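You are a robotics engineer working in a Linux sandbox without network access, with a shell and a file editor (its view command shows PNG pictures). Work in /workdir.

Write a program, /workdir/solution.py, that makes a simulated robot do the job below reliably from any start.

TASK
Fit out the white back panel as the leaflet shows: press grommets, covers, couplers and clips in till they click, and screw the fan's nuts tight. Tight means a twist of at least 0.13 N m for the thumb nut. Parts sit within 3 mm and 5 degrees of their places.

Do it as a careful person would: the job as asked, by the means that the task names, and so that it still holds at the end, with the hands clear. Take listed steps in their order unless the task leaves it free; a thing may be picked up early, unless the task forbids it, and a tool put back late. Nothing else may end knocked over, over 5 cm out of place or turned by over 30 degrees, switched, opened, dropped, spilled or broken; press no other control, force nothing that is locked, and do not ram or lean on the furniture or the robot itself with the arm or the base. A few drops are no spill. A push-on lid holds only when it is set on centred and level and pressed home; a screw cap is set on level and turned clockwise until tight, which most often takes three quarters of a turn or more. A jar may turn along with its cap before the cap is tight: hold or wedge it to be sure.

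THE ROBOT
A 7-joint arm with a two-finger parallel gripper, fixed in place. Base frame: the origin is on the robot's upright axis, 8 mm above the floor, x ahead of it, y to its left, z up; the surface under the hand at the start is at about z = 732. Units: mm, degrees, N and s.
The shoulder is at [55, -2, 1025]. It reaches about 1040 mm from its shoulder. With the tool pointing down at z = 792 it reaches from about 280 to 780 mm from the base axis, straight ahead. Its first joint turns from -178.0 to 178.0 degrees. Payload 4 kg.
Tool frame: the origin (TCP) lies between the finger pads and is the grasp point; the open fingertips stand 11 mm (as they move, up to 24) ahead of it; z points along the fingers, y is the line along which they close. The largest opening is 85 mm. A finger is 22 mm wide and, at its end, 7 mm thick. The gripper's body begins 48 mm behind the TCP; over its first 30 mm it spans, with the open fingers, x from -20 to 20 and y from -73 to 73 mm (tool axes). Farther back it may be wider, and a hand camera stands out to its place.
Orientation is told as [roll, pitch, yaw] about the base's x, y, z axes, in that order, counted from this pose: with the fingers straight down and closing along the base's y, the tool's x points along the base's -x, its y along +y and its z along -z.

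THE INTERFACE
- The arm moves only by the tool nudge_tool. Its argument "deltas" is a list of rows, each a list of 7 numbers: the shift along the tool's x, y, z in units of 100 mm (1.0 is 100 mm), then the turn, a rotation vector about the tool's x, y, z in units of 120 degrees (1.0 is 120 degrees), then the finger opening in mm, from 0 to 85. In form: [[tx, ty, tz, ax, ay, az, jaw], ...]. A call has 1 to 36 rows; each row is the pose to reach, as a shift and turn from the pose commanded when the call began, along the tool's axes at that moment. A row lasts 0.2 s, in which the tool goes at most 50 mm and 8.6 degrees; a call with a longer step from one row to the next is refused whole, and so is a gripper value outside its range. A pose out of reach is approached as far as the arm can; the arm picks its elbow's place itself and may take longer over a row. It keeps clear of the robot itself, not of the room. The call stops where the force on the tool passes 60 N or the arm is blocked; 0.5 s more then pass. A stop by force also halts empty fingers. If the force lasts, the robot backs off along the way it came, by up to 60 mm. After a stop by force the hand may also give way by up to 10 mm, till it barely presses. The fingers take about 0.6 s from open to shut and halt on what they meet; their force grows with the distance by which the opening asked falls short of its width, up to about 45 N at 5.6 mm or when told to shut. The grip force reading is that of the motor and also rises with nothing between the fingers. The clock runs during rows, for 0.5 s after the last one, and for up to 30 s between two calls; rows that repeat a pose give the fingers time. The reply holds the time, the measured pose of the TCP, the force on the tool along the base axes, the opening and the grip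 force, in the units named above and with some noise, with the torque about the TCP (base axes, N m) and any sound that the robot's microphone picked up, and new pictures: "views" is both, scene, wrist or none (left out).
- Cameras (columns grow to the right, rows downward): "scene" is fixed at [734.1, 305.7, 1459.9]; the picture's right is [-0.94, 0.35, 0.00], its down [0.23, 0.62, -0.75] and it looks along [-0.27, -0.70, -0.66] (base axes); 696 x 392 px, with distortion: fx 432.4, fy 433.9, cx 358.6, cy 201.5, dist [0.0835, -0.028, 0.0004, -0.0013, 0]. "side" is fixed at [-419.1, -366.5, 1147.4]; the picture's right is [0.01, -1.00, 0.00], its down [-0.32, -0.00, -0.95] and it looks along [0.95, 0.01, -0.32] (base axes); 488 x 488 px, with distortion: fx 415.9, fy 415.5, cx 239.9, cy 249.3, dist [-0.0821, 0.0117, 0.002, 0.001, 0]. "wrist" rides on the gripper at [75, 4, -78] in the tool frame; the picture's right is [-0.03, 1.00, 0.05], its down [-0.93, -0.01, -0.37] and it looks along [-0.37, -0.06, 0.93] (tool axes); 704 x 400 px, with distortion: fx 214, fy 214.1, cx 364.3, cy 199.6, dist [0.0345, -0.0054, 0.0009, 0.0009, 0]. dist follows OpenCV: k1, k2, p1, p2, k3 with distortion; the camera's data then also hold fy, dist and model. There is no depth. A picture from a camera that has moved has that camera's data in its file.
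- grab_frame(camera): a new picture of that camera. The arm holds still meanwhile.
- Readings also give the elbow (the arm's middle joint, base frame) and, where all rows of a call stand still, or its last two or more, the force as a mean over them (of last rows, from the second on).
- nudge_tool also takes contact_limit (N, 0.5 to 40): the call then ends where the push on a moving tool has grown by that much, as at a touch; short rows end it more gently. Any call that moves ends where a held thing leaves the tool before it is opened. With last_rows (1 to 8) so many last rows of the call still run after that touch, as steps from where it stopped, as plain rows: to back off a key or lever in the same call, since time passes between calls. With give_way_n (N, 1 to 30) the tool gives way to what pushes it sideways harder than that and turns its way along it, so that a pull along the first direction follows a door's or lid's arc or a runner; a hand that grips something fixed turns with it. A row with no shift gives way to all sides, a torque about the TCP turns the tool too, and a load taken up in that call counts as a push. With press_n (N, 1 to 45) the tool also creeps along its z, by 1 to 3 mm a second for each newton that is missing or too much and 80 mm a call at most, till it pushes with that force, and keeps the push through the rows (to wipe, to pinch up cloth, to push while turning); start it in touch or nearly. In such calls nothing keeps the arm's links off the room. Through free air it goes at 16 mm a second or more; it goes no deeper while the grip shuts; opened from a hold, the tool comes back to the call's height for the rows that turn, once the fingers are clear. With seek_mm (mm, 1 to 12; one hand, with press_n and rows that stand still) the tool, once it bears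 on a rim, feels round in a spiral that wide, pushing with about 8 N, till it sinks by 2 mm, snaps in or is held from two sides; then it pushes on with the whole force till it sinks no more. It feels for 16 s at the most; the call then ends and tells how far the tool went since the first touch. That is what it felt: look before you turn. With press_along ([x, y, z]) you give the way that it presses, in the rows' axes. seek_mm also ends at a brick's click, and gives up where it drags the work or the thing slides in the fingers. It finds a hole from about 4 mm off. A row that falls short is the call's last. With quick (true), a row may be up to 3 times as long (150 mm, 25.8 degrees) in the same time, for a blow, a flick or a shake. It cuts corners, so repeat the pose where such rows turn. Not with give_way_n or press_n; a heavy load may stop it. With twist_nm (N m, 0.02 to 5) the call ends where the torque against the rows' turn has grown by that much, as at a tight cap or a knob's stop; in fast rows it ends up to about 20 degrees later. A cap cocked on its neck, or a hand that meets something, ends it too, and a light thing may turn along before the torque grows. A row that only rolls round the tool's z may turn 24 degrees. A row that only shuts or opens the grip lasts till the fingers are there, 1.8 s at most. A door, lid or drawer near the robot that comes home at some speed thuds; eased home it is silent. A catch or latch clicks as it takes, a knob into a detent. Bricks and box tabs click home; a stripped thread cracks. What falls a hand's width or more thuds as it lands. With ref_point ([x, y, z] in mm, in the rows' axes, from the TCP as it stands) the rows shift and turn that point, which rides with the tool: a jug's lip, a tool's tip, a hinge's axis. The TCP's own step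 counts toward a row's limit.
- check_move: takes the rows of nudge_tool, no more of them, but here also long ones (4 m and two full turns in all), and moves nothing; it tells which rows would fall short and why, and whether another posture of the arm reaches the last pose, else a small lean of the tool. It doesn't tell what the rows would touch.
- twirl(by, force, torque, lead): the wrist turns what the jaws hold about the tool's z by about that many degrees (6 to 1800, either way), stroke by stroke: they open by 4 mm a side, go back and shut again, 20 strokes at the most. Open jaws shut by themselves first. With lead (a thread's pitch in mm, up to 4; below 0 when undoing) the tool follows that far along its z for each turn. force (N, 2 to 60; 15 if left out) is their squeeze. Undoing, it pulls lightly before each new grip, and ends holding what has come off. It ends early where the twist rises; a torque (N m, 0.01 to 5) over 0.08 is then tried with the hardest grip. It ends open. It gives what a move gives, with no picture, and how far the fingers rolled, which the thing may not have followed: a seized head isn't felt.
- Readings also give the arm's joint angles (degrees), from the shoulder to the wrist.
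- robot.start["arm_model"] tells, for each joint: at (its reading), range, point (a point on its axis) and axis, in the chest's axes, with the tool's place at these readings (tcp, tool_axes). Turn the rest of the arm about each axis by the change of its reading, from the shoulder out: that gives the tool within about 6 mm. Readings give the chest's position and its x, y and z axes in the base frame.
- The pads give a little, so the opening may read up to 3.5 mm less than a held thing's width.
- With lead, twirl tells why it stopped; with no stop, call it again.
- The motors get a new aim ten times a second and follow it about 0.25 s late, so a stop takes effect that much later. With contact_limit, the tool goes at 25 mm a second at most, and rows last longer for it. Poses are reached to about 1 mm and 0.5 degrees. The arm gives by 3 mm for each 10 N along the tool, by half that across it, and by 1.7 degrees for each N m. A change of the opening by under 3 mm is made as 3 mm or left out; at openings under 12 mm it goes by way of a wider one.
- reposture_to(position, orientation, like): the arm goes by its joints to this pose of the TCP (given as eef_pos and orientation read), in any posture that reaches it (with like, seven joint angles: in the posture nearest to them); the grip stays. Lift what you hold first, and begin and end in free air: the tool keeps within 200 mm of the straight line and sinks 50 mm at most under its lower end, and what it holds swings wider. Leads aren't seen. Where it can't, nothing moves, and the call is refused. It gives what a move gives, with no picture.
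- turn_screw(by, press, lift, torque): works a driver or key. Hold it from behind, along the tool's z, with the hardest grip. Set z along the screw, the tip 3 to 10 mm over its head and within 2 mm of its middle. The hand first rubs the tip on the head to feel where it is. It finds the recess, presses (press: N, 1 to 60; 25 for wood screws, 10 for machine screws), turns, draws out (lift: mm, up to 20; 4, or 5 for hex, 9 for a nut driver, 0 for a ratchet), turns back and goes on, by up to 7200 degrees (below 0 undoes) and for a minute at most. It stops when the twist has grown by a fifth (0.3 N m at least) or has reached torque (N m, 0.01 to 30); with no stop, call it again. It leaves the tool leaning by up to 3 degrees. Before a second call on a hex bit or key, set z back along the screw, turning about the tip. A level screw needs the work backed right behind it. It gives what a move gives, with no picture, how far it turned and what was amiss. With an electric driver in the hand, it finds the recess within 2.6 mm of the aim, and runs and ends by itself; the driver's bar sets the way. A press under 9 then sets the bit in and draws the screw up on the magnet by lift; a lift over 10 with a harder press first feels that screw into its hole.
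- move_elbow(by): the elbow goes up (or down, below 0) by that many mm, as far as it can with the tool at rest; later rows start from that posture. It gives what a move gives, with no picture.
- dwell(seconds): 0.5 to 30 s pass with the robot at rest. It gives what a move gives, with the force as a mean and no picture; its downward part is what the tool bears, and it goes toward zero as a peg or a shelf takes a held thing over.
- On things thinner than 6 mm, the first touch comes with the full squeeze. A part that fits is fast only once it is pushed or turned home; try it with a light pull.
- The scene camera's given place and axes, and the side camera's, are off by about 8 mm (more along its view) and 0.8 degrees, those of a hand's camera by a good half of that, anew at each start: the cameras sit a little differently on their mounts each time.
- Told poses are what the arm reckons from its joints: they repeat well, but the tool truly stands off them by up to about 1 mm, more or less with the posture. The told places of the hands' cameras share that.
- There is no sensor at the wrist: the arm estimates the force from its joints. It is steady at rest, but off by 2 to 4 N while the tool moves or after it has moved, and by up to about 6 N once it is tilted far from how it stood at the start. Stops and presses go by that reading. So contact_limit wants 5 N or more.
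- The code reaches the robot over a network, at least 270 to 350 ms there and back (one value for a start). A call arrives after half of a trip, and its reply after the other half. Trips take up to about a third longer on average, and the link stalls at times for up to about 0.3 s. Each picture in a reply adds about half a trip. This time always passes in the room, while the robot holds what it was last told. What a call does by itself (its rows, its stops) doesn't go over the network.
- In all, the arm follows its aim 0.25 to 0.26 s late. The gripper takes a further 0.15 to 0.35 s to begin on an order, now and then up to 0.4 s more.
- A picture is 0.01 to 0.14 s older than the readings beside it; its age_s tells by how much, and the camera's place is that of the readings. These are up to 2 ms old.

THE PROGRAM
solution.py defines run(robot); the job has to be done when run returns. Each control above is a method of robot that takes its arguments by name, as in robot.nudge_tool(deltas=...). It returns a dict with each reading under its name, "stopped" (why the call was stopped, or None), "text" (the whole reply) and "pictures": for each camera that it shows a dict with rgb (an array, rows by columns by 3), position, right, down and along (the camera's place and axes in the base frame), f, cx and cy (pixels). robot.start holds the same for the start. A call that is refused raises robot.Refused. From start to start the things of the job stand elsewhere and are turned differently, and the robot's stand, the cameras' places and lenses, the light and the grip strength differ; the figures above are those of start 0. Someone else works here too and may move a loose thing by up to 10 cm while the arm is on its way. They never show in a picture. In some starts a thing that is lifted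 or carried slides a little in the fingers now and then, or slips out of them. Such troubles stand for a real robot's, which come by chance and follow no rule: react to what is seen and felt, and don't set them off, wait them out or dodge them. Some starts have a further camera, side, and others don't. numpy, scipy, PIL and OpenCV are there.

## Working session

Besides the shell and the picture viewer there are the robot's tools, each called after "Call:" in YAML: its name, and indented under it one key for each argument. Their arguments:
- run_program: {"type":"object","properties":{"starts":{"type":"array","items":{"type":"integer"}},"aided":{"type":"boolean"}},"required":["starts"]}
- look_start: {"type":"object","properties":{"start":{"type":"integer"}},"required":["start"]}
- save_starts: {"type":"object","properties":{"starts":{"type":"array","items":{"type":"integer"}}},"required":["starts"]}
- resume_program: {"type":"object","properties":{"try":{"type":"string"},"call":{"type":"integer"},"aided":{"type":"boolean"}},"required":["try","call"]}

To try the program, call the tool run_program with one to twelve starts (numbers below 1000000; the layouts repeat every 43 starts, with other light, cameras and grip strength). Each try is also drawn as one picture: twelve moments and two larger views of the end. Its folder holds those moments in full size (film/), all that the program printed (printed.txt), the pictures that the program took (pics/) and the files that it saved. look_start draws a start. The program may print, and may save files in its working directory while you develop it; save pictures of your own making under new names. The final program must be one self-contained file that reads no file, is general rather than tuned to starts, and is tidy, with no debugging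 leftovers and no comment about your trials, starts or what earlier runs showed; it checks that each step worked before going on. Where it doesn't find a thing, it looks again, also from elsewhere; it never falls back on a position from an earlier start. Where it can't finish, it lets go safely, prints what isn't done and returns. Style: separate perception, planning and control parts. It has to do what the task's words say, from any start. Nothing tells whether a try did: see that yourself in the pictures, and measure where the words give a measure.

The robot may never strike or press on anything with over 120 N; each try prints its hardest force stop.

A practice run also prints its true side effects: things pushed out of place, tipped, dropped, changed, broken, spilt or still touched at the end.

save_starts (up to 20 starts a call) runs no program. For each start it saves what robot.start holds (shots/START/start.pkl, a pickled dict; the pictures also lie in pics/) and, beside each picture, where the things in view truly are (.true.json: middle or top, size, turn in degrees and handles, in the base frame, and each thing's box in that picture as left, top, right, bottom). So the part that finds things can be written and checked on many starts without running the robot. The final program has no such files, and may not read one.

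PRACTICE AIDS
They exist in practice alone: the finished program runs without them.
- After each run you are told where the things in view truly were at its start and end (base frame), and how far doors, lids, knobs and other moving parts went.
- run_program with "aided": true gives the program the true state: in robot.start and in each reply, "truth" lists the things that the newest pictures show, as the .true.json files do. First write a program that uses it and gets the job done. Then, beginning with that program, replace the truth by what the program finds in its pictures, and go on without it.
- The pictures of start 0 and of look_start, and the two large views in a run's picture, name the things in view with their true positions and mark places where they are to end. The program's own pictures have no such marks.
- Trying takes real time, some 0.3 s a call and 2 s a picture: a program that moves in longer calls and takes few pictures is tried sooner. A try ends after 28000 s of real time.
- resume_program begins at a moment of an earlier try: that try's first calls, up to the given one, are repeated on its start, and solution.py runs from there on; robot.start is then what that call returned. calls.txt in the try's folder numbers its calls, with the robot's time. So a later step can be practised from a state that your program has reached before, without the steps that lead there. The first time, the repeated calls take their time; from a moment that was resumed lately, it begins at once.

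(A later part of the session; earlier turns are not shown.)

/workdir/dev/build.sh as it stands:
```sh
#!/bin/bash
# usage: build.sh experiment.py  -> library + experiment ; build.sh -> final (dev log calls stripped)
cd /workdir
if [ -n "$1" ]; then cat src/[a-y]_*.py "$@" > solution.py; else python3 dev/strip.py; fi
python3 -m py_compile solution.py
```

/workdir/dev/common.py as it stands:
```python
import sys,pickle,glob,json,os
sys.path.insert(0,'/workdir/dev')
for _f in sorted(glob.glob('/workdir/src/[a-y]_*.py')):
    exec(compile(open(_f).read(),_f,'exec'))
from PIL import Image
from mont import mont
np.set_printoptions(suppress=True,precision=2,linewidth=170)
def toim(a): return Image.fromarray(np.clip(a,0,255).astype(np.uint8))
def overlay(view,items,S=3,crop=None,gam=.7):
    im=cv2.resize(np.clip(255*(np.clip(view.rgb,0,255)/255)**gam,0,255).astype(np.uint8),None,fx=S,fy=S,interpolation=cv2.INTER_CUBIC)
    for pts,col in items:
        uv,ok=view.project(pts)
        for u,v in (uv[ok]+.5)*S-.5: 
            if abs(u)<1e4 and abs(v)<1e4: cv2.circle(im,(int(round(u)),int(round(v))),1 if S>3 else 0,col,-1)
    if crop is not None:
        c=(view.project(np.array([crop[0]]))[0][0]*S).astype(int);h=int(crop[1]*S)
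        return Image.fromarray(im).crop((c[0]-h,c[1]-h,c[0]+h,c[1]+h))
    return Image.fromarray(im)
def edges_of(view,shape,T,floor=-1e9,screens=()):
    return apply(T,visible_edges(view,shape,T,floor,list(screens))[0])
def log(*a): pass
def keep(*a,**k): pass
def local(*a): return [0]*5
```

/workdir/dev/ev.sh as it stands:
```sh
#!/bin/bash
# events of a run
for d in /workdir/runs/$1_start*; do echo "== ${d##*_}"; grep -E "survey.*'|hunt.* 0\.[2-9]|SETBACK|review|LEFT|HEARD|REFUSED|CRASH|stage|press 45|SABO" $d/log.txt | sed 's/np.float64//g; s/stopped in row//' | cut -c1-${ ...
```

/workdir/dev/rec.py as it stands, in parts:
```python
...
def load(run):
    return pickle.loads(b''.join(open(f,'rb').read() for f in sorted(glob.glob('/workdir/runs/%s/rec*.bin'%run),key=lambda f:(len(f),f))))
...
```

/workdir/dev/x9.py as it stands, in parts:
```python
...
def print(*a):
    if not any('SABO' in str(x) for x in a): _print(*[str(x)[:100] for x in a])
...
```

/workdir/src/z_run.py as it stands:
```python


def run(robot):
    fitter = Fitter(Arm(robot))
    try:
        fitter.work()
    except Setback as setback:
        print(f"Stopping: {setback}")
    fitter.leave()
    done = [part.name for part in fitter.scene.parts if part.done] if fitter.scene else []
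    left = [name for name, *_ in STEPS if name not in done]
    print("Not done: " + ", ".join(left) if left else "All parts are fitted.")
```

```bash
cd /workdir && grep -E "P45|bear|eased|press|after|before" runs/016_start10/log.txt | cut -c1-220; cat runs/016_start10/printed.txt; grep -i -n "stop" runs/016_start10/calls.txt | head
```

```text
[50]   press 20 h=-0.5 [-0.06  0.3 ] [-3.75  1.47 18.02] 0.00 snap None
[51]   eased h=-0.3 [-0.6  -1.23  2.84]
[55] P45 [-7.91  5.6  38.16] [ 0.44 -0.3  -0.47]
[56] P45 [-9.28  7.08 45.25] [ 0.44 -0.4  -0.47]
[57]   bear [ 378.2 -266.   802.4] [-9.77  6.65 47.95] None
[58]   bear [ 378.2 -266.1  802.4] [-10.34   8.29  50.38] None
[59]   bear [ 378.2 -266.   802.3] [-11.01   7.62  54.3 ] None
[61] eased [-0.44  0.25  1.  ] [ 0.44 -0.4  -0.17]
[84]   press 20 h=0.7 [-0.28 -0.25] [-3.24  1.7  18.38] 0.00 None None
[85]   press 32 h=-0.3 [-0.28 -0.35] [-6.43  4.16 31.11] 0.00 snap None
[87]   eased h=-0.1 [-1.03 -0.88  1.29]
[91] P45 [-7.54  5.83 37.86] [ 0.02  0.15 -0.24]
[92] P45 [-8.66  6.93 44.89] [ 0.12  0.15 -0.24]
[93]   bear [ 347.8 -301.8  807.7] [-9.5   7.77 49.15] None
[94]   bear [ 347.8 -301.8  807.7] [-9.88  8.13 51.27] None
[95]   bear [ 347.8 -301.9  807.7] [-10.64   8.87  55.42] None
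[97] eased [-0.81 -0.93  1.28] [ 0.02 -0.05 -0.04]
[120]   press 20 h=-0.2 [-0.33 -0.33] [-4.56  2.18 17.97] 23.90 snap None
[121]   eased h=-0.1 [-0.48 -1.08  2.89]
[125] P45 [-8.53  6.35 30.12] [ 2.07 -1.33 -0.12]
[126] P45 [-8.91  5.33 33.19] [ 3.37 -1.93  0.28]
[127]   bear [ 443.7 -301.4  800.1] [-1.95  0.29  3.32] None
[128]   bear [ 443.7 -301.4  800.1] [-2.45  0.71  5.5 ] None
[129]   bear [ 443.7 -301.4  800. ] [-3.32  1.38  9.1 ] None
[130]   bear [ 443.7 -301.4  800. ] [-3.81  1.76 11.23] None
[131]   bear [ 443.7 -301.5  800. ] [-4.65  2.35 14.72] None
[132]   bear [ 443.7 -301.5  800. ] [-5.13  2.72 16.87] None
[133] eased [-1.65  0.13  2.59] [ 3.27 -1.93  0.28]
[135] before [-35.2, 30.9, 4.8, 90.9, -3.0, 57.5, 6.2]
[137] after [-49.0, 14.9, -8.9, 96.6, 2.5, 68.7, -2.3] [-0.08  0.01  0.21] [ 0.    0.   -0.11] time_s: 302.2
[138] after [-48.9, 15.1, -8.9, 96.5, 2.5, 68.8, -2.2] [ 0.02 -0.19 -0.09] time_s: 303.3
```

```bash
cd /workdir/dev && export OMP_NUM_THREADS=1 && cat rec.py | head -40; python3 - <<'E'
import rec
start,calls,kept=rec.load('016_start10')
for i in range(118,129):
    n,k,r=calls[i]
    print(i+1,n,{a:b for a,b in k.items() if a!='deltas'},len(k.get('deltas',[])))
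    print('   ',r['text'].replace('\n',' | ')[:700])
E
```

```text
from common import *
def load(run):
    return pickle.loads(b''.join(open(f,'rb').read() for f in sorted(glob.glob('/workdir/runs/%s/rec*.bin'%run),key=lambda f:(len(f),f))))
def pics(run,nums,cols=2,out='/workdir/dev/a.png',gam=.7):
    start,calls=load(run)[:2]; ims=[]
    for n in nums:
        p=calls[n-1][2]['pictures']; p=list(p.values())[0]
        im=toim(255*(p['rgb'][...,:3]/255.)**gam); ims.append(im)
    w,h=ims[0].size; rows=-(-len(ims)//cols); M=Image.new('RGB',(w*cols,h*rows))
    for i,im in enumerate(ims): M.paste(im,(i%cols*w,i//cols*h))
    M.save(out)
if __name__=='__main__':
    if len(sys.argv)==2: print([i+1 for i,c in enumerate(load(sys.argv[1])[1]) if c[0]=='grab_frame'])
    else: pics(sys.argv[1],[int(x) for x in sys.argv[2:]])
119 nudge_tool {'views': 'none', 'contact_limit': 5.0} 13
    time_s: 266.0 | eef_pos: [440.4, -299.8, 800.8] | orientation: [0.2, 0.0, 145.1] | wrist_force: [-0.9, -0.6, 0.8] | torque: [-0.09, -0.37, 0.07] | finger_gap: 23.6 | gripper_force: 0.0 | joint angles: [-35.7, 40.6, 4.0, 97.5, -3.6, 42.1, 6.6] | elbow: [279.0, -164.1, 1344.0] | joints allow a turn about the tool's z of: [230.0, -220.0] | chest position: [-0.1, 0.0, 1024.7] | chest axes: [[1.0, 0.0, 0.0], [0.0, 1.0, 0.0], [0.0, 0.0, 1.0]] | stopped in row 11: the force on the tool changed by as much as was asked; the commanded pose now lies on the row's line, as far along as the tool got
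120 nudge_tool {'views': 'none', 'press_n': 20.0, 'press_along': [2.168404344971009e-19, -0.003490651415223732, 0.9999939076577904]} 10
    time_s: 268.8 | eef_pos: [440.1, -299.8, 799.6] | orientation: [-0.1, 0.1, 145.1] | wrist_force: [-5.1, 2.5, 21.0] | mean force: [-4.56, 2.18, 17.97] | torque: [0.09, -0.08, 0.03] | finger_gap: 23.9 | gripper_force: 1.8 | joint angles: [-36.1, 40.7, 3.7, 97.5, -3.9, 41.8, 6.9] | elbow: [279.0, -165.9, 1343.0] | joints allow a turn about the tool's z of: [230.0, -220.0] | chest position: [-0.5, 0.3, 1024.7] | chest axes: [[1.0, 0.0, 0.0004], [0.0, 1.0, -0.0003], [-0.0004, 0.0003, 1.0]] | heard: snap
121 nudge_tool {'views': 'none', 'press_n': 1.0, 'press_along': [-0.001745328365898309, 0.001745325707611866, 0.9999969538288952]} 8
    time_s: 271.2 | eef_pos: [440.2, -299.7, 799.7] | orientation: [-0.1, 0.0, 145.1] | wrist_force: [-0.3, -1.4, 2.2] | mean force: [-0.48, -1.08, 2.89] | torque: [-0.02, -0.19, 0.01] | finger_gap: 23.6 | gripper_force: 0.0 | joint angles: [-36.0, 40.7, 3.8, 97.5, -3.8, 41.9, 6.9] | elbow: [279.0, -165.9, 1343.0] | joints allow a turn about the tool's z of: [230.0, -220.0] | chest position: [-0.1, 0.0, 1024.7] | chest axes: [[1.0, 0.0, 0.0], [0.0, 1.0, 0.0], [0.0, 0.0, 1.0]]
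122 nudge_tool {'views': 'none'} 5
    time_s: 273.0 | eef_pos: [440.5, -299.8, 810.5] | orientation: [-0.1, 0.0, 145.1] | wrist_force: [-0.7, -0.9, -2.8] | mean force: [-0.67, -1.04, -2.74] | torque: [-0.04, -0.28, -0.03] | finger_gap: 23.6 | gripper_force: 0.0 | joint angles: [-36.0, 39.6, 3.9, 97.0, -3.8, 43.5, 6.8] | elbow: [273.9, -161.9, 1349.0] | joints allow a turn about the tool's z of: [230.0, -220.0] | chest position: [-0.1, 0.0, 1024.7] | chest axes: [[1.0, 0.0, 0.0], [0.0, 1.0, 0.0], [0.0, 0.0, 1.0]]
123 nudge_tool {'views': 'none'} 5
    time_s: 275.1 | eef_pos: [440.1, -299.6, 813.8] | orientation: [-0.1, -0.1, 145.1] | wrist_force: [-0.4, -0.2, -2.0] | mean force: [-0.42, -0.16, -2.02] | torque: [-0.16, -0.07, -0.03] | finger_gap: 23.6 | gripper_force: 0.1 | joint angles: [-36.0, 39.3, 3.9, 97.0, -3.7, 44.0, 6.8] | elbow: [272.9, -160.9, 1350.1] | joints allow a turn about the tool's z of: [230.0, -220.0] | chest position: [-0.1, 0.0, 1024.7] | chest axes: [[1.0, 0.0, 0.0], [0.0, 1.0, 0.0], [0.0, 0.0, 1.0]]
124 nudge_tool {'views': 'none', 'contact_limit': 5.0} 13
    time_s: 278.3 | eef_pos: [440.6, -298.6, 799.8] | orientation: [-0.1, -0.1, 145.1] | wrist_force: [-0.9, -0.1, 0.1] | torque: [-0.02, -0.1, 0.09] | finger_gap: 23.6 | gripper_force: 0.0 | joint angles: [-35.9, 40.7, 3.8, 97.6, -3.9, 42.0, 6.8] | elbow: [279.0, -165.0, 1344.0] | joints allow a turn about the tool's z of: [230.0, -220.0] | chest position: [-0.1, 0.0, 1024.7] | chest axes: [[1.0, 0.0, 0.0], [0.0, 1.0, 0.0], [0.0, 0.0, 1.0]] | stopped in row 12: the force on the tool changed by as much as was asked; the commanded pose now lies on the row's line, as far along as the tool got
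125 nudge_tool {'views': 'none', 'press_n': 45.0, 'press_along': [0.001745328365898309, 0.0017453257076118663, 0.9999969538288953]} 10
    time_s: 280.6 | eef_pos: [442.5, -300.8, 799.7] | orientation: [0.0, 0.4, 145.2] | wrist_force: [-1.1, -0.3, 1.9] | mean force: [-8.53, 6.35, 30.12] | torque: [-0.11, -0.07, 0.08] | finger_gap: 23.2 | gripper_force: 0.0 | joint angles: [-35.8, 40.7, 3.9, 97.5, -3.9, 41.6, 6.8] | elbow: [280.0, -164.9, 1343.1] | joints allow a turn about the tool's z of: [230.0, -220.0] | chest position: [-0.1, 0.0, 1024.7] | chest axes: [[1.0, 0.0, 0.0], [0.0, 1.0, 0.0], [0.0, 0.0, 1.0]] | stops so far: 1, the hardest at 60 N | stopped in row 8: the force on the tool passed its limit at 60 N (the readings are from after the stop); the commanded pose is now the measured one
126 nudge_tool {'views': 'none', 'press_n': 45.0, 'press_along': [-0.0069812602979615525, 0.0, 0.9999756307053947]} 10
    time_s: 283.2 | eef_pos: [443.8, -301.4, 800.1] | orientation: [0.0, 0.7, 145.3] | wrist_force: [-1.3, -0.1, 0.8] | mean force: [-8.91, 5.33, 33.19] | torque: [-0.07, -0.04, 0.03] | finger_gap: 22.9 | gripper_force: 0.0 | joint angles: [-35.8, 40.7, 3.9, 97.5, -3.9, 41.2, 7.0] | elbow: [279.2, -165.1, 1344.0] | joints allow a turn about the tool's z of: [230.0, -220.0] | chest position: [-0.1, 0.0, 1024.7] | chest axes: [[1.0, 0.0, 0.0], [0.0, 1.0, 0.0], [0.0, 0.0, 1.0]] | stops so far: 2, the hardest at 61 N | stopped in row 9: the force on the tool passed its limit at 61 N (the readings are from after the stop); the commanded pose is now the measured one
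127 nudge_tool {'views': 'none'} 4
    time_s: 284.8 | eef_pos: [443.7, -301.4, 800.1] | orientation: [0.0, 0.8, 145.3] | wrist_force: [-2.1, 0.4, 3.6] | mean force: [-1.95, 0.29, 3.32] | torque: [-0.06, 0.01, 0.04] | finger_gap: 22.9 | gripper_force: 0.0 | joint angles: [-35.9, 40.6, 3.9, 97.7, -3.9, 41.0, 7.1] | elbow: [279.2, -165.1, 1344.0] | joints allow a turn about the tool's z of: [230.0, -220.0] | chest position: [-0.2, 0.0, 1024.7] | chest axes: [[1.0, 0.0, 0.0001], [0.0, 1.0, -0.0001], [-0.0001, 0.0001, 1.0]] | stops so far: 2, the hardest at 61 N
128 nudge_tool {'views': 'none'} 4
    time_s: 286.4 | eef_pos: [443.7, -301.4, 800.1] | orientation: [0.0, 0.8, 145.3] | wrist_force: [-2.5, 0.6, 5.5] | mean force: [-2.45, 0.71, 5.5] | torque: [0.01, 0.03, 0.03] | finger_gap: 22.9 | gripper_force: 0.2 | joint angles: [-35.8, 40.7, 3.9, 97.6, -3.9, 41.1, 7.0] | elbow: [279.2, -165.1, 1344.0] | joints allow a turn about the tool's z of: [230.0, -220.0] | chest position: [-0.2, 0.1, 1024.7] | chest axes: [[1.0, 0.0, 0.0001], [0.0, 1.0, -0.0001], [-0.0001, 0.0001, 1.0]] | stops so far: 2, the hardest at 61 N
129 nudge_tool {'views': 'none'} 4
    time_s: 288.0 | eef_pos: [443.7, -301.4, 800.0] | orientation: [0.0, 0.8, 145.3] | wrist_force: [-3.3, 1.4, 9.4] | mean force: [-3.32, 1.38, 9.1] | torque: [0.06, 0.08, 0.04] | finger_gap: 22.9 | gripper_force: 0.1 | joint angles: [-35.8, 40.7, 3.9, 97.6, -3.9, 41.1, 7.0] | elbow: [279.2, -165.1, 1344.0] | joints allow a turn about the tool's z of: [230.0, -220.0] | chest position: [-0.3, 0.1, 1024.7] | chest axes: [[1.0, 0.0, 0.0002], [0.0, 1.0, -0.0001], [-0.0002, 0.0001, 1.0]] | stops so far: 2, the hardest at 61 N
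```

```bash
cd /workdir && dev/build.sh src/z_run.py dev/xdev.py dev/x9.py && echo built
```

```text
built
```

Call:
run_program:
  starts: [302,307,308,309,310,311]
  aided: true

```text
start 302: the program ran to its end; ended at 1739 s after 563 calls; force stops 0; side effects: none; picture: runs/017_start302/film.png
truly, at the start (base frame, mm): cooling fan middle [401.0, -430.0, 756.0], turned -122.0 degrees; fan guard middle [349.0, -481.0, 753.0], turned 58.0 degrees; large grommet middle [705.0, 52.0, 747.0], turned -122.0 degrees; small grommet middle [659.0, -21.0, 747.0], turned -122.0 degrees; large grommet cover middle [633.0, 97.0, 750.0], turned -122.0 degrees; small grommet cover middle [587.0, 25.0, 750.0], turned -122.0 degrees; aerial coupler middle [580.0, 145.0, 751.0], turned -122.0 degrees; network coupler middle [551.0, 98.0, 748.0], turned -122.0 degrees; video coupler middle [521.0, 51.0, 748.0], turned -122.0 degrees; cable clip middle [277.0, -338.0, 751.0], turned -122.0 degrees; cable clip middle [247.0, -384.0, 751.0], turned -122.0 degrees; cable clip middle [218.0, -431.0, 751.0], turned -122.0 degrees; thumb nut middle [366.0, -387.0, 755.0], turned -61.0 degrees; thumb nut middle [273.0, -456.0, 755.0], turned -13.0 degrees; back panel middle [479.0, -194.0, 771.0], turned -122.0 degrees
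truly, at the end (base frame, mm): cooling fan middle [455.0, -279.0, 768.0], turned -123.0 degrees; fan guard middle [455.0, -278.0, 780.0], turned 58.0 degrees; large grommet middle [557.0, -124.0, 759.0], turned -137.0 degrees; small grommet middle [514.0, -192.0, 759.0], turned -148.0 degrees; large grommet cover middle [557.0, -124.0, 770.0], turned 147.0 degrees; small grommet cover middle [514.0, -192.0, 770.0], turned -137.0 degrees; aerial coupler middle [505.0, -73.0, 763.0], turned -6.0 degrees; network coupler middle [478.0, -116.0, 760.0], turned -122.0 degrees; video coupler middle [449.0, -160.0, 760.0], turned -122.0 degrees; cable clip middle [373.0, -274.0, 763.0], turned -122.0 degrees; cable clip middle [397.0, -236.0, 763.0], turned -123.0 degrees; cable clip middle [421.0, -198.0, 763.0], turned -122.0 degrees; thumb nut middle [461.0, -306.0, 791.0], turned -71.0 degrees; thumb nut middle [449.0, -251.0, 791.0], turned 1.0 degrees; back panel middle [479.0, -194.0, 771.0], turned -122.0 degrees; leaflet middle [765.0, -243.0, 865.0], turned -128.0 degrees
NOT DONE []

start 307: the program ran to its end; ended at 1518 s after 494 calls; force stops 0; side effects: none; picture: runs/017_start307/film.png
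truly, at the start (base frame, mm): cooling fan middle [180.0, -611.0, 765.0], turned -138.0 degrees; fan guard middle [125.0, -665.0, 762.0], turned -151.0 degrees; large grommet middle [666.0, -295.0, 756.0], turned -147.0 degrees; small grommet middle [595.0, -342.0, 756.0], turned -147.0 degrees; large grommet cover middle [620.0, -224.0, 759.0], turned -147.0 degrees; small grommet cover middle [574.0, -439.0, 750.0], turned -76.0 degrees; aerial coupler middle [591.0, -159.0, 760.0], turned -147.0 degrees; network coupler middle [545.0, -189.0, 757.0], turned -147.0 degrees; video coupler middle [499.0, -220.0, 757.0], turned -147.0 degrees; cable clip middle [115.0, -472.0, 760.0], turned -147.0 degrees; cable clip middle [69.0, -502.0, 760.0], turned -147.0 degrees; cable clip middle [23.0, -532.0, 760.0], turned -147.0 degrees; thumb nut middle [141.0, -577.0, 764.0], turned -12.0 degrees; thumb nut middle [93.0, -611.0, 764.0], turned 22.0 degrees; back panel middle [359.0, -425.0, 780.0], turned -147.0 degrees; leaflet middle [482.0, -668.0, 874.0], turned -148.0 degrees
truly, at the end (base frame, mm): cooling fan middle [301.0, -492.0, 777.0], turned -147.0 degrees; fan guard middle [302.0, -492.0, 789.0], turned -147.0 degrees; large grommet middle [459.0, -394.0, 768.0], turned -163.0 degrees; small grommet middle [392.0, -437.0, 768.0], turned -177.0 degrees; large grommet cover middle [459.0, -394.0, 779.0], turned -162.0 degrees; small grommet cover middle [392.0, -437.0, 779.0], turned -47.0 degrees; aerial coupler middle [432.0, -326.0, 772.0], turned -169.0 degrees; network coupler middle [390.0, -353.0, 769.0], turned -147.0 degrees; video coupler middle [346.0, -382.0, 769.0], turned -147.0 degrees; cable clip middle [229.0, -454.0, 772.0], turned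 -148.0 degrees; cable clip middle [305.0, -405.0, 772.0], turned -147.0 degrees; cable clip middle [267.0, -429.0, 772.0], turned -147.0 degrees; thumb nut middle [308.0, -465.0, 800.0], turned -5.0 degrees; thumb nut middle [296.0, -520.0, 800.0], turned 24.0 degrees; back panel middle [360.0, -425.0, 780.0], turned -147.0 degrees; leaflet middle [482.0, -668.0, 874.0], turned -148.0 degrees
NOT DONE []

start 308: the program ran to its end; ended at 1514 s after 498 calls; force stops 0; side effects: none; picture: runs/017_start308/film.png
truly, at the start (base frame, mm): cooling fan middle [303.0, -628.0, 764.0], turned -141.0 degrees; fan guard middle [240.0, -677.0, 761.0], turned 11.0 degrees; large grommet middle [746.0, -238.0, 755.0], turned -138.0 degrees; small grommet middle [682.0, -295.0, 755.0], turned -138.0 degrees; large grommet cover middle [690.0, -174.0, 758.0], turned -138.0 degrees; small grommet cover middle [626.0, -231.0, 758.0], turned -138.0 degrees; aerial coupler middle [652.0, -114.0, 759.0], turned -138.0 degrees; network coupler middle [611.0, -150.0, 756.0], turned -138.0 degrees; video coupler middle [569.0, -188.0, 756.0], turned -138.0 degrees; cable clip middle [227.0, -493.0, 759.0], turned -138.0 degrees; cable clip middle [186.0, -530.0, 759.0], turned -138.0 degrees; cable clip middle [145.0, -566.0, 759.0], turned -138.0 degrees; thumb nut middle [177.0, -596.0, 763.0], turned -77.0 degrees; thumb nut middle [234.0, -554.0, 763.0], turned -17.0 degrees; edge pull middle [-80.0, -690.0, 763.0], turned -138.0 degrees; drawer side middle [85.0, -746.0, 775.0], turned -138.0 degrees
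truly, at the end (base frame, mm): cooling fan middle [415.0, -486.0, 776.0], turned -139.0 degrees; fan guard middle [414.0, -487.0, 788.0], turned 42.0 degrees; large grommet middle [555.0, -366.0, 767.0], turned -143.0 degrees; small grommet middle [495.0, -419.0, 767.0], turned -175.0 degrees; large grommet cover middle [555.0, -366.0, 778.0], turned -154.0 degrees; small grommet cover middle [495.0, -419.0, 778.0], turned -169.0 degrees; aerial coupler middle [519.0, -303.0, 771.0], turned -153.0 degrees; network coupler middle [482.0, -336.0, 768.0], turned -138.0 degrees; video coupler middle [442.0, -371.0, 768.0], turned -138.0 degrees; cable clip middle [337.0, -459.0, 771.0], turned -138.0 degrees; cable clip middle [404.0, -399.0, 771.0], turned -139.0 degrees; cable clip middle [371.0, -429.0, 771.0], turned -138.0 degrees; thumb nut middle [416.0, -458.0, 799.0], turned -60.0 degrees; thumb nut middle [413.0, -514.0, 799.0], turned -42.0 degrees; back panel middle [462.0, -411.0, 779.0], turned -138.0 degrees; leaflet middle [640.0, -632.0, 873.0], turned -142.0 degrees
NOT DONE []

start 309: the program ran to its end; ended at 1775 s after 557 calls; force stops 0; side effects: none; picture: runs/017_start309/film.png
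truly, at the start (base frame, mm): cooling fan middle [227.0, -719.0, 760.0], turned -131.0 degrees; fan guard middle [167.0, -761.0, 757.0], turned -141.0 degrees; large grommet middle [667.0, -334.0, 751.0], turned -138.0 degrees; small grommet middle [603.0, -392.0, 751.0], turned -138.0 degrees; large grommet cover middle [610.0, -271.0, 754.0], turned -138.0 degrees; small grommet cover middle [546.0, -329.0, 754.0], turned -138.0 degrees; aerial coupler middle [572.0, -211.0, 755.0], turned -138.0 degrees; network coupler middle [531.0, -248.0, 753.0], turned -138.0 degrees; video coupler middle [489.0, -286.0, 753.0], turned -138.0 degrees; cable clip middle [150.0, -595.0, 756.0], turned -138.0 degrees; cable clip middle [109.0, -632.0, 756.0], turned -138.0 degrees; cable clip middle [69.0, -669.0, 756.0], turned -138.0 degrees; thumb nut middle [182.0, -663.0, 759.0], turned -45.0 degrees; thumb nut middle [130.0, -721.0, 759.0], turned 145.0 degrees; back panel middle [384.0, -510.0, 776.0], turned -138.0 degrees
truly, at the end (base frame, mm): cooling fan middle [338.0, -586.0, 772.0], turned -138.0 degrees; fan guard middle [338.0, -585.0, 784.0], turned -138.0 degrees; large grommet middle [477.0, -463.0, 763.0], turned -153.0 degrees; small grommet middle [418.0, -517.0, 763.0], turned -168.0 degrees; large grommet cover middle [477.0, -463.0, 774.0], turned -153.0 degrees; small grommet cover middle [418.0, -517.0, 774.0], turned -168.0 degrees; aerial coupler middle [440.0, -401.0, 767.0], turned -170.0 degrees; network coupler middle [403.0, -434.0, 765.0], turned -137.0 degrees; video coupler middle [364.0, -470.0, 765.0], turned -138.0 degrees; cable clip middle [260.0, -559.0, 768.0], turned -138.0 degrees; cable clip middle [293.0, -529.0, 768.0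], turned -138.0 degrees; cable clip middle [327.0, -499.0, 768.0], turned -138.0 degrees; thumb nut middle [337.0, -614.0, 795.0], turned -55.0 degrees; thumb nut middle [339.0, -557.0, 795.0], turned 140.0 degrees; back panel middle [384.0, -510.0, 776.0], turned -138.0 degrees; leaflet middle [543.0, -733.0, 869.0], turned -124.0 degrees
NOT DONE []

start 310: the program ran to its end; ended at 1526 s after 499 calls; force stops 0; side effects: none; picture: runs/017_start310/film.png
truly, at the start (base frame, mm): cooling fan middle [231.0, -740.0, 754.0], turned -152.0 degrees; fan guard middle [166.0, -801.0, 751.0], turned -142.0 degrees; large grommet middle [673.0, -364.0, 745.0], turned -140.0 degrees; small grommet middle [607.0, -419.0, 745.0], turned -140.0 degrees; large grommet cover middle [618.0, -299.0, 748.0], turned -140.0 degrees; small grommet cover middle [552.0, -354.0, 748.0], turned -140.0 degrees; aerial coupler middle [582.0, -237.0, 749.0], turned -140.0 degrees; network coupler middle [540.0, -273.0, 747.0], turned -140.0 degrees; video coupler middle [497.0, -309.0, 747.0], turned -140.0 degrees; cable clip middle [146.0, -604.0, 750.0], turned -140.0 degrees; cable clip middle [104.0, -639.0, 750.0], turned -140.0 degrees; cable clip middle [62.0, -674.0, 750.0], turned -140.0 degrees; thumb nut middle [170.0, -711.0, 753.0], turned 141.0 degrees; thumb nut middle [128.0, -694.0, 753.0], turned -26.0 degrees; back panel middle [383.0, -529.0, 770.0], turned -140.0 degrees
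truly, at the end (base frame, mm): cooling fan middle [334.0, -603.0, 766.0], turned -140.0 degrees; fan guard middle [334.0, -602.0, 778.0], turned -140.0 degrees; large grommet middle [478.0, -486.0, 757.0], turned -31.0 degrees; small grommet middle [417.0, -537.0, 757.0], turned -169.0 degrees; large grommet cover middle [478.0, -486.0, 768.0], turned -155.0 degrees; small grommet cover middle [417.0, -537.0, 768.0], turned -154.0 degrees; aerial coupler middle [444.0, -422.0, 761.0], turned -173.0 degrees; network coupler middle [406.0, -454.0, 759.0], turned -140.0 degrees; video coupler middle [365.0, -488.0, 759.0], turned -140.0 degrees; cable clip middle [257.0, -573.0, 762.0], turned -140.0 degrees; cable clip middle [326.0, -515.0, 762.0], turned -140.0 degrees; cable clip middle [292.0, -544.0, 762.0], turned -140.0 degrees; thumb nut middle [332.0, -630.0, 789.0], turned 120.0 degrees; thumb nut middle [337.0, -574.0, 789.0], turned -15.0 degrees; leaflet middle [467.0, -724.0, 863.0], turned -140.0 degrees; back panel middle [383.0, -529.0, 770.0], turned -140.0 degrees
NOT DONE []

start 311: the program ran to its end; ended at 1457 s after 471 calls; force stops 0; side effects: none; picture: runs/017_start311/film.png
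truly, at the start (base frame, mm): cooling fan middle [314.0, -542.0, 763.0], turned -140.0 degrees; fan guard middle [254.0, -586.0, 760.0], turned -132.0 degrees; large grommet middle [642.0, -64.0, 754.0], turned -125.0 degrees; small grommet middle [593.0, -135.0, 754.0], turned -125.0 degrees; large grommet cover middle [572.0, -16.0, 757.0], turned -125.0 degrees; small grommet cover middle [523.0, -87.0, 757.0], turned -125.0 degrees; aerial coupler middle [522.0, 34.0, 758.0], turned -125.0 degrees; network coupler middle [490.0, -11.0, 756.0], turned -125.0 degrees; video coupler middle [458.0, -57.0, 756.0], turned -125.0 degrees; cable clip middle [197.0, -435.0, 759.0], turned -125.0 degrees; cable clip middle [166.0, -480.0, 759.0], turned -125.0 degrees; cable clip middle [134.0, -525.0, 759.0], turned -125.0 degrees; thumb nut middle [264.0, -506.0, 762.0], turned -33.0 degrees; thumb nut middle [191.0, -549.0, 762.0], turned -126.0 degrees; drawer side middle [119.0, -714.0, 775.0], turned -125.0 degrees; edge pull middle [-55.0, -698.0, 762.0], turned -125.0 degrees
truly, at the end (base frame, mm): cooling fan middle [378.0, -384.0, 775.0], turned -125.0 degrees; fan guard middle [379.0, -383.0, 787.0], turned -125.0 degrees; large grommet middle [486.0, -233.0, 766.0], turned -155.0 degrees; small grommet middle [441.0, -299.0, 766.0], turned -140.0 degrees; large grommet cover middle [486.0, -233.0, 777.0], turned -155.0 degrees; small grommet cover middle [441.0, -299.0, 777.0], turned -156.0 degrees; aerial coupler middle [437.0, -181.0, 770.0], turned -155.0 degrees; network coupler middle [408.0, -222.0, 768.0], turned -125.0 degrees; video coupler middle [378.0, -265.0, 768.0], turned -125.0 degrees; cable clip middle [296.0, -375.0, 771.0],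 turned -125.0 degrees; cable clip middle [322.0, -338.0, 771.0], turned -125.0 degrees; cable clip middle [348.0, -301.0, 771.0], turned -125.0 degrees; thumb nut middle [383.0, -411.0, 798.0], turned -40.0 degrees; thumb nut middle [373.0, -356.0, 798.0], turned -116.0 degrees; back panel middle [406.0, -300.0, 779.0], turned -125.0 degrees; leaflet middle [580.0, -431.0, 872.0], turned -128.0 degrees
NOT DONE []
```

```bash
cd /workdir; dev/ev.sh 017 140 | grep -v "SETBACK.*SABO" | head -150; grep -h twirl runs/017*/log.txt | grep "torque asked" | cut -c1-260 | head -14
```

```text
== start302
[47] LEFT  4: the held thing left the tool; th
[91] SABO large cover [-133.7, 19.8, 23.8, -25.6, 0.1]
[99]   hunt large cover [-133.7, 19.8, 8.0] 3 0.74 [-144.3, 18.8, 6.8, -117.9, 0.0]
[161] SABO aerial coupler [-149.4, -50.8, 19.7, -12.5, 0.5]
[169]   hunt aerial coupler [-149.4, -50.8, 8.0] 3 0.59 [-178.4, -15.8, -17.8, 34.2, 71.5]
[175]   hunt aerial coupler [-177.0, -17.8, -17.0] 3 0.61 [-178.1, -15.8, -17.7, 32.0, 71.0]
[175] pick aerial coupler stage tilt 71 rough cost 6.3
[191]   hunt aerial coupler [-340.3, -179.9, -20.0] 3 0.57 [-341.7, -180.9, -17.6, 36.6, 71.1]
[197]   hunt aerial coupler [-340.3, -182.8, -16.8] 3 0.58 [-341.6, -180.6, -17.4, 36.1, 71.5]
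[199]   review aerial coupler 1 0.54
[288] SABO clip 1 [135.8, -62.8, 18.3, 0.0, 0.2]
[290] LEFT  26: the held thing left the tool; t
[298]   hunt clip 1 [-149.0, -133.6, -20.0] 3 0.77 [-76.5, -119.7, -21.6, -20.8, 90.4]
[304]   hunt clip 1 [-73.6, -120.4, -21.6] 3 0.73 [-76.7, -119.5, -21.1, -157.0, 89.6]
[304] pick clip 1 stage tilt 0  cost 12.6
[325]   hunt clip 1 [-340.3, -181.0, -20.0] 3 0.77 [-339.9, -181.5, -17.7, -154.7, 0.0]
[389] SABO clip 3 [173.9, -69.3, 13.4, -0.4, 0.2]
[397]   hunt clip 3 [173.9, -69.3, -20.0] 3 0.74 [178.3, -94.4, -17.1, 3.0, 88.7]
[397] pick clip 3 stage tilt 78  cost 5.8
[417]   hunt clip 3 [-340.2, -180.1, -20.0] 3 0.82 [-341.5, -183.6, -17.4, -20.2, 89.1]
[538] SABO nut 2 [104.9, 44.8, 41.1, 14.6, 0.2]
[546]   hunt nut 2 [104.9, 44.8, 8.0] 3 0.77 [105.2, 44.5, 28.0, 122.3, 0.0]
== start307
[21] survey ((178.0), (-1.0)) ['small cover']
[31]   hunt small cover [-320.0, 110.0, -20.0] 3 0.63 [-171.0, 129.7, -20.8, -7.7, 0.0]
[37]   hunt small cover [-170.9, 129.7, -19.3] 3 0.67 [-171.1, 129.5, -20.8, 146.5, 0.0]
[134] SABO small cover [-52.9, 49.6, 21.8, -12.5, 0.1]
[142]   hunt small cover [-52.9, 49.6, 8.0] 3 0.78 [-67.0, 50.5, 7.7, 95.3, 0.0]
[180] SABO aerial coupler [-325.4, -90.5, 7.2, -2.1, 0.3]
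[192]   hunt aerial coupler [-339.5, -180.2, -20.0] 3 0.73 [-338.6, -180.0, -16.5, 146.6, 1.3]
[192]   review network coupler 3 0.49
[309] SABO clip 2 [299.0, -88.0, 4.5, 0.1, 0.4]
[323]   hunt clip 2 [-339.6, -180.4, -20.0] 3 0.91 [-339.7, -180.4, -18.0, -175.3, 0.0]
[361] SABO clip 3 [125.1, -47.1, 17.6, 0.4, 0.2]
[369]   hunt clip 3 [125.1, -47.1, 8.0] 3 0.91 [126.2, -46.8, 1.4, 178.4, 0.0]
[388] SABO fan [84.9, 25.8, 42.5, 0.1, 0.2]
[396]   hunt fan [84.9, 25.8, 8.0] 3 0.93 [85.9, 24.8, 0.2, -179.9, 0.0]
== start308
[34] SABO large grommet [-259.4, 49.1, 13.3, -4.3, 0.2]
[42]   hunt large grommet [-259.4, 49.1, -4.0] 3 0.83 [-282.6, 34.1, -0.9, 168.4, 0.0]
[77] SABO small grommet [-31.9, 29.5, 18.9, -28.5, 0.2]
[79] LEFT  3: the held thing left the tool; th
[85]   hunt small grommet [-32.0, 29.5, 8.0] 3 0.89 [-34.7, 30.8, 11.1, 110.7, 0.0]
[265] SABO clip 1 [270.5, -91.8, 4.4, 0.3, 0.3]
[277]   hunt clip 1 [339.6, -179.8, -20.0] 3 0.80 [340.5, -180.5, -17.8, -178.0, 1.7]
[315] SABO clip 2 [218.1, -72.0, 18.0, 0.3, 0.5]
[324]   hunt clip 2 [218.1, -72.0, -4.0] 3 0.75 [218.7, -71.9, -2.0, -0.8, 0.6]
[390] SABO fan [84.7, 24.8, 42.0, 0.0, 0.2]
[399]   hunt fan [84.7, 24.7, 8.0] 3 0.92 [85.3, 25.3, -0.4, 178.8, 0.0]
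== start309
[75] LEFT  6: the held thing left the tool; th
[173] SABO network coupler [-262.7, -90.0, 17.0, 0.5, 0.4]
[181]   hunt network coupler [-262.7, -90.0, -4.0] 3 0.92 [-254.3, -84.2, -1.1, 156.1, 0.0]
[218] SABO video coupler [-84.6, -60.4, 28.7, 0.2, 0.2]
[226]   hunt video coupler [-84.6, -60.4, 8.0] 3 0.96 [-65.5, -129.5, -12.1, 92.5, 88.6]
[233]   hunt video coupler [-65.5, -129.5, -12.1] 3 0.98 [-65.6, -129.7, -12.8, 1.9, 90.0]
[233] pick video coupler stage tilt 78  cost 2.2
[251]   hunt video coupler [224.7, -180.8, -20.0] 3 0.89 [225.3, -181.3, -12.8, -23.2, 75.9]
[274]   press 45 h=-0.4 [ 0.43 -0.41] [-9.49 13.25 43.86] 0.00 snap None
[293] SABO clip 1 [34.8, -48.2, 16.9, 0.3, 0.0]
[301]   hunt clip 1 [34.9, -48.2, 8.0] 3 0.94 [35.0, -46.7, 1.3, -1.2, 0.0]
[346] SABO clip 3 [167.0, -66.5, 12.5, 0.3, 0.3]
[354]   hunt clip 3 [167.0, -66.5, -20.0] 3 0.74 [185.7, -51.9, -17.0, -134.7, 90.5]
[354] pick clip 3 stage tilt 91 rough cost 4.5
[372]   hunt clip 3 [224.6, -179.9, -20.0] 3 0.80 [220.0, -176.9, -16.8, -91.4, 89.7]
[372] pick clip 3 stage tilt 0  cost 8.8
[391]   hunt clip 3 [225.0, -179.8, -20.0] 3 0.93 [224.7, -179.7, -17.6, -114.0, 0.0]
[429] SABO fan [234.0, 44.9, -3.6, 6.0, 0.2]
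== start310
[34] LEFT  2: the held thing left the tool; th
[34] SABO large grommet [-128.6, 32.5, 19.6, -13.0, 0.4]
[43]   hunt large grommet [-128.7, 32.6, 8.0] 3 0.81 [-102.6, 29.8, 7.4, 42.1, 29.9]
[90]   press 45 h=0.1 [-0.8  -1.45] [-10.29  13.54  43.3 ] 22.30 snap None
[91] LEFT  6: the held thing left the tool; th
[215] SABO video coupler [-35.7, -48.5, 28.9, 0.2, 0.3]
[223]   hunt video coupler [-35.7, -48.5, 8.0] 3 0.77 [-29.8, -51.6, 10.9, -172.2, 0.0]
[245]   press 45 h=-0.4 [0.21 0.26] [-9.52 13.63 43.64] 0.00 snap None
[289] SABO clip 2 [255.5, -79.7, 15.0, 0.2, 0.3]
[297]   hunt clip 2 [255.5, -79.7, -4.0] 3 0.83 [255.3, -79.9, -1.8, 179.8, 0.0]
[355]   hunt fan [252.4, 63.9, -4.0] 3 0.85 [236.7, 3.7, -12.0, 170.2, 0.0]
[361]   hunt fan [236.7, 3.7, -4.5] 3 0.91 [236.8, 3.5, -12.2, -9.8, 0.0]
[421] SABO nut 1 [215.6, -22.4, -4.7, 5.5, 0.1]
[423] LEFT  3: the held thing left the tool; th
[429]   hunt nut 1 [215.6, -22.4, -4.0] 3 0.92 [216.1, -21.3, -11.7, -172.3, 2.6]
[476] SABO nut 2 [105.3, 44.5, 42.0, 15.1, 0.2]
[484]   hunt nut 2 [105.3, 44.5, 8.0] 3 0.78 [104.8, 44.6, 28.1, -130.0, 0.0]
== start311
[61] SABO small grommet [-20.7, 28.3, 17.3, -15.0, 0.1]
[69]   hunt small grommet [-20.7, 28.3, 8.0] 3 0.93 [-20.5, 28.0, 1.5, -29.6, 0.0]
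[242] SABO clip 2 [188.1, -73.1, 18.3, 0.7, 0.1]
[250]   hunt clip 2 [188.1, -73.1, -20.0] 3 0.74 [188.5, -73.0, -18.4, -3.9, 0.0]
[283] SABO clip 3 [180.5, -72.5, 4.7, 0.2, 0.2]
[291]   hunt clip 3 [180.5, -72.5, -20.0] 3 0.77 [181.1, -73.1, -18.0, -1.4, 2.9]
[376] SABO nut 1 [316.0, -33.3, -2.7, 1.0, 0.1]
[384]   hunt nut 1 [316.0, -33.3, -4.0] 3 0.97 [315.8, -32.4, -11.9, 4.8, 0.0]
[429] SABO nut 2 [224.7, 8.3, -4.3, 2.6, 0.3]
[431] LEFT  3: the held thing left the tool; th
[437]   hunt nut 2 [224.7, 8.3, -4.0] 3 0.92 [226.9, 7.6, -12.0, 125.1, 0.0]
[519]   twirl h=2.6 [-0.29  0.36] {'stopped': 'the twist at the wrist rose to the torque asked for', 'fingers rolled': 284.0, 'heard': None, 'torque': [0.1, -0.07, 0.15], 'joint angles': [-14.2, 39.4, 28.9, 101.5, -25.3, 46.1, -56.8]}
[556]   twirl h=3.5 [ 0.38 -0.27] {'stopped': 'the twist at the wrist rose to the torque asked for', 'fingers rolled': 258.0, 'heard': None, 'torque': [0.02, 0.23, -0.14], 'joint angles': [-23.1, 42.5, 22.5, 92.1, -18.6, 49.7, -40.7]}
[454]   twirl h=1.7 [-0.15  1.31] {'stopped': 'the twist at the wrist rose to the torque asked for', 'fingers rolled': 258.0, 'heard': None, 'torque': [0.0, -0.12, 0.1], 'joint angles': [-45.9, 44.0, 26.3, 88.5, -21.7, 52.0, -38.4]}
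[487]   twirl h=2.8 [0.59 1.14] {'stopped': 'the twist at the wrist rose to the torque asked for', 'fingers rolled': 284.0, 'heard': None, 'torque': [-0.03, -0.11, 0.07], 'joint angles': [-50.9, 48.9, 27.3, 77.9, -23.6, 58.2, -50.2]}
[455]   twirl h=1.6 [0.11 1.49] {'stopped': 'the twist at the wrist rose to the torque asked for', 'fingers rolled': 284.0, 'heard': None, 'torque': [0.22, -0.37, -0.09], 'joint angles': [-37.8, 49.8, 26.8, 76.2, -23.0, 58.5, -59.3]}
[491]   twirl h=2.0 [-0.5   0.54] {'stopped': 'the twist at the wrist rose to the torque asked for', 'fingers rolled': 310.0, 'heard': None, 'torque': [-0.35, -0.26, -0.05], 'joint angles': [-42.9, 55.4, 29.2, 64.4, -26.8, 65.5, -82.3]}
[517]   twirl h=0.4 [-0.14  0.44] {'stopped': 'the twist at the wrist rose to the torque asked for', 'fingers rolled': 258.0, 'heard': None, 'torque': [0.21, 0.06, -0.1], 'joint angles': [-55.9, 55.2, 18.4, 62.3, -17.7, 65.3, -33.6]}
[551]   twirl h=1.6 [0.4 0.6] {'stopped': 'the twist at the wrist rose to the torque asked for', 'fingers rolled': 284.0, 'heard': None, 'torque': [0.2, 0.01, -0.19], 'joint angles': [-59.4, 62.2, 18.5, 46.1, -16.7, 73.2, -48.8]}
[458]   twirl h=-1.3 [ 0.69 -0.31] {'stopped': 'the twist at the wrist rose to the torque asked for', 'fingers rolled': 284.0, 'heard': None, 'torque': [-0.45, -0.09, -0.13], 'joint angles': [-55.6, 58.4, 22.0, 57.6, -20.3, 67.9, -52.6]}
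[493]   twirl h=0.5 [-0.15 -0.37] {'stopped': 'the twist at the wrist rose to the torque asked for', 'fingers rolled': 284.0, 'heard': None, 'torque': [-0.43, -0.16, -0.11], 'joint angles': [-61.8, 65.0, 17.5, 40.8, -16.7, 75.4, -54.0]}
[411]   twirl h=0.6 [-0.46  0.8 ] {'stopped': 'the twist at the wrist rose to the torque asked for', 'fingers rolled': 233.0, 'heard': None, 'torque': [-0.23, 0.12, 0.06], 'joint angles': [-34.5, 38.3, 22.0, 100.0, -19.4, 44.8, -27.4]}
[464]   twirl h=2.5 [-0.09  1.08] {'stopped': 'the twist at the wrist rose to the torque asked for', 'fingers rolled': 258.0, 'heard': None, 'torque': [-0.14, 0.06, 0.06], 'joint angles': [-36.8, 43.4, 24.6, 89.2, -20.5, 51.4, -39.1]}
```

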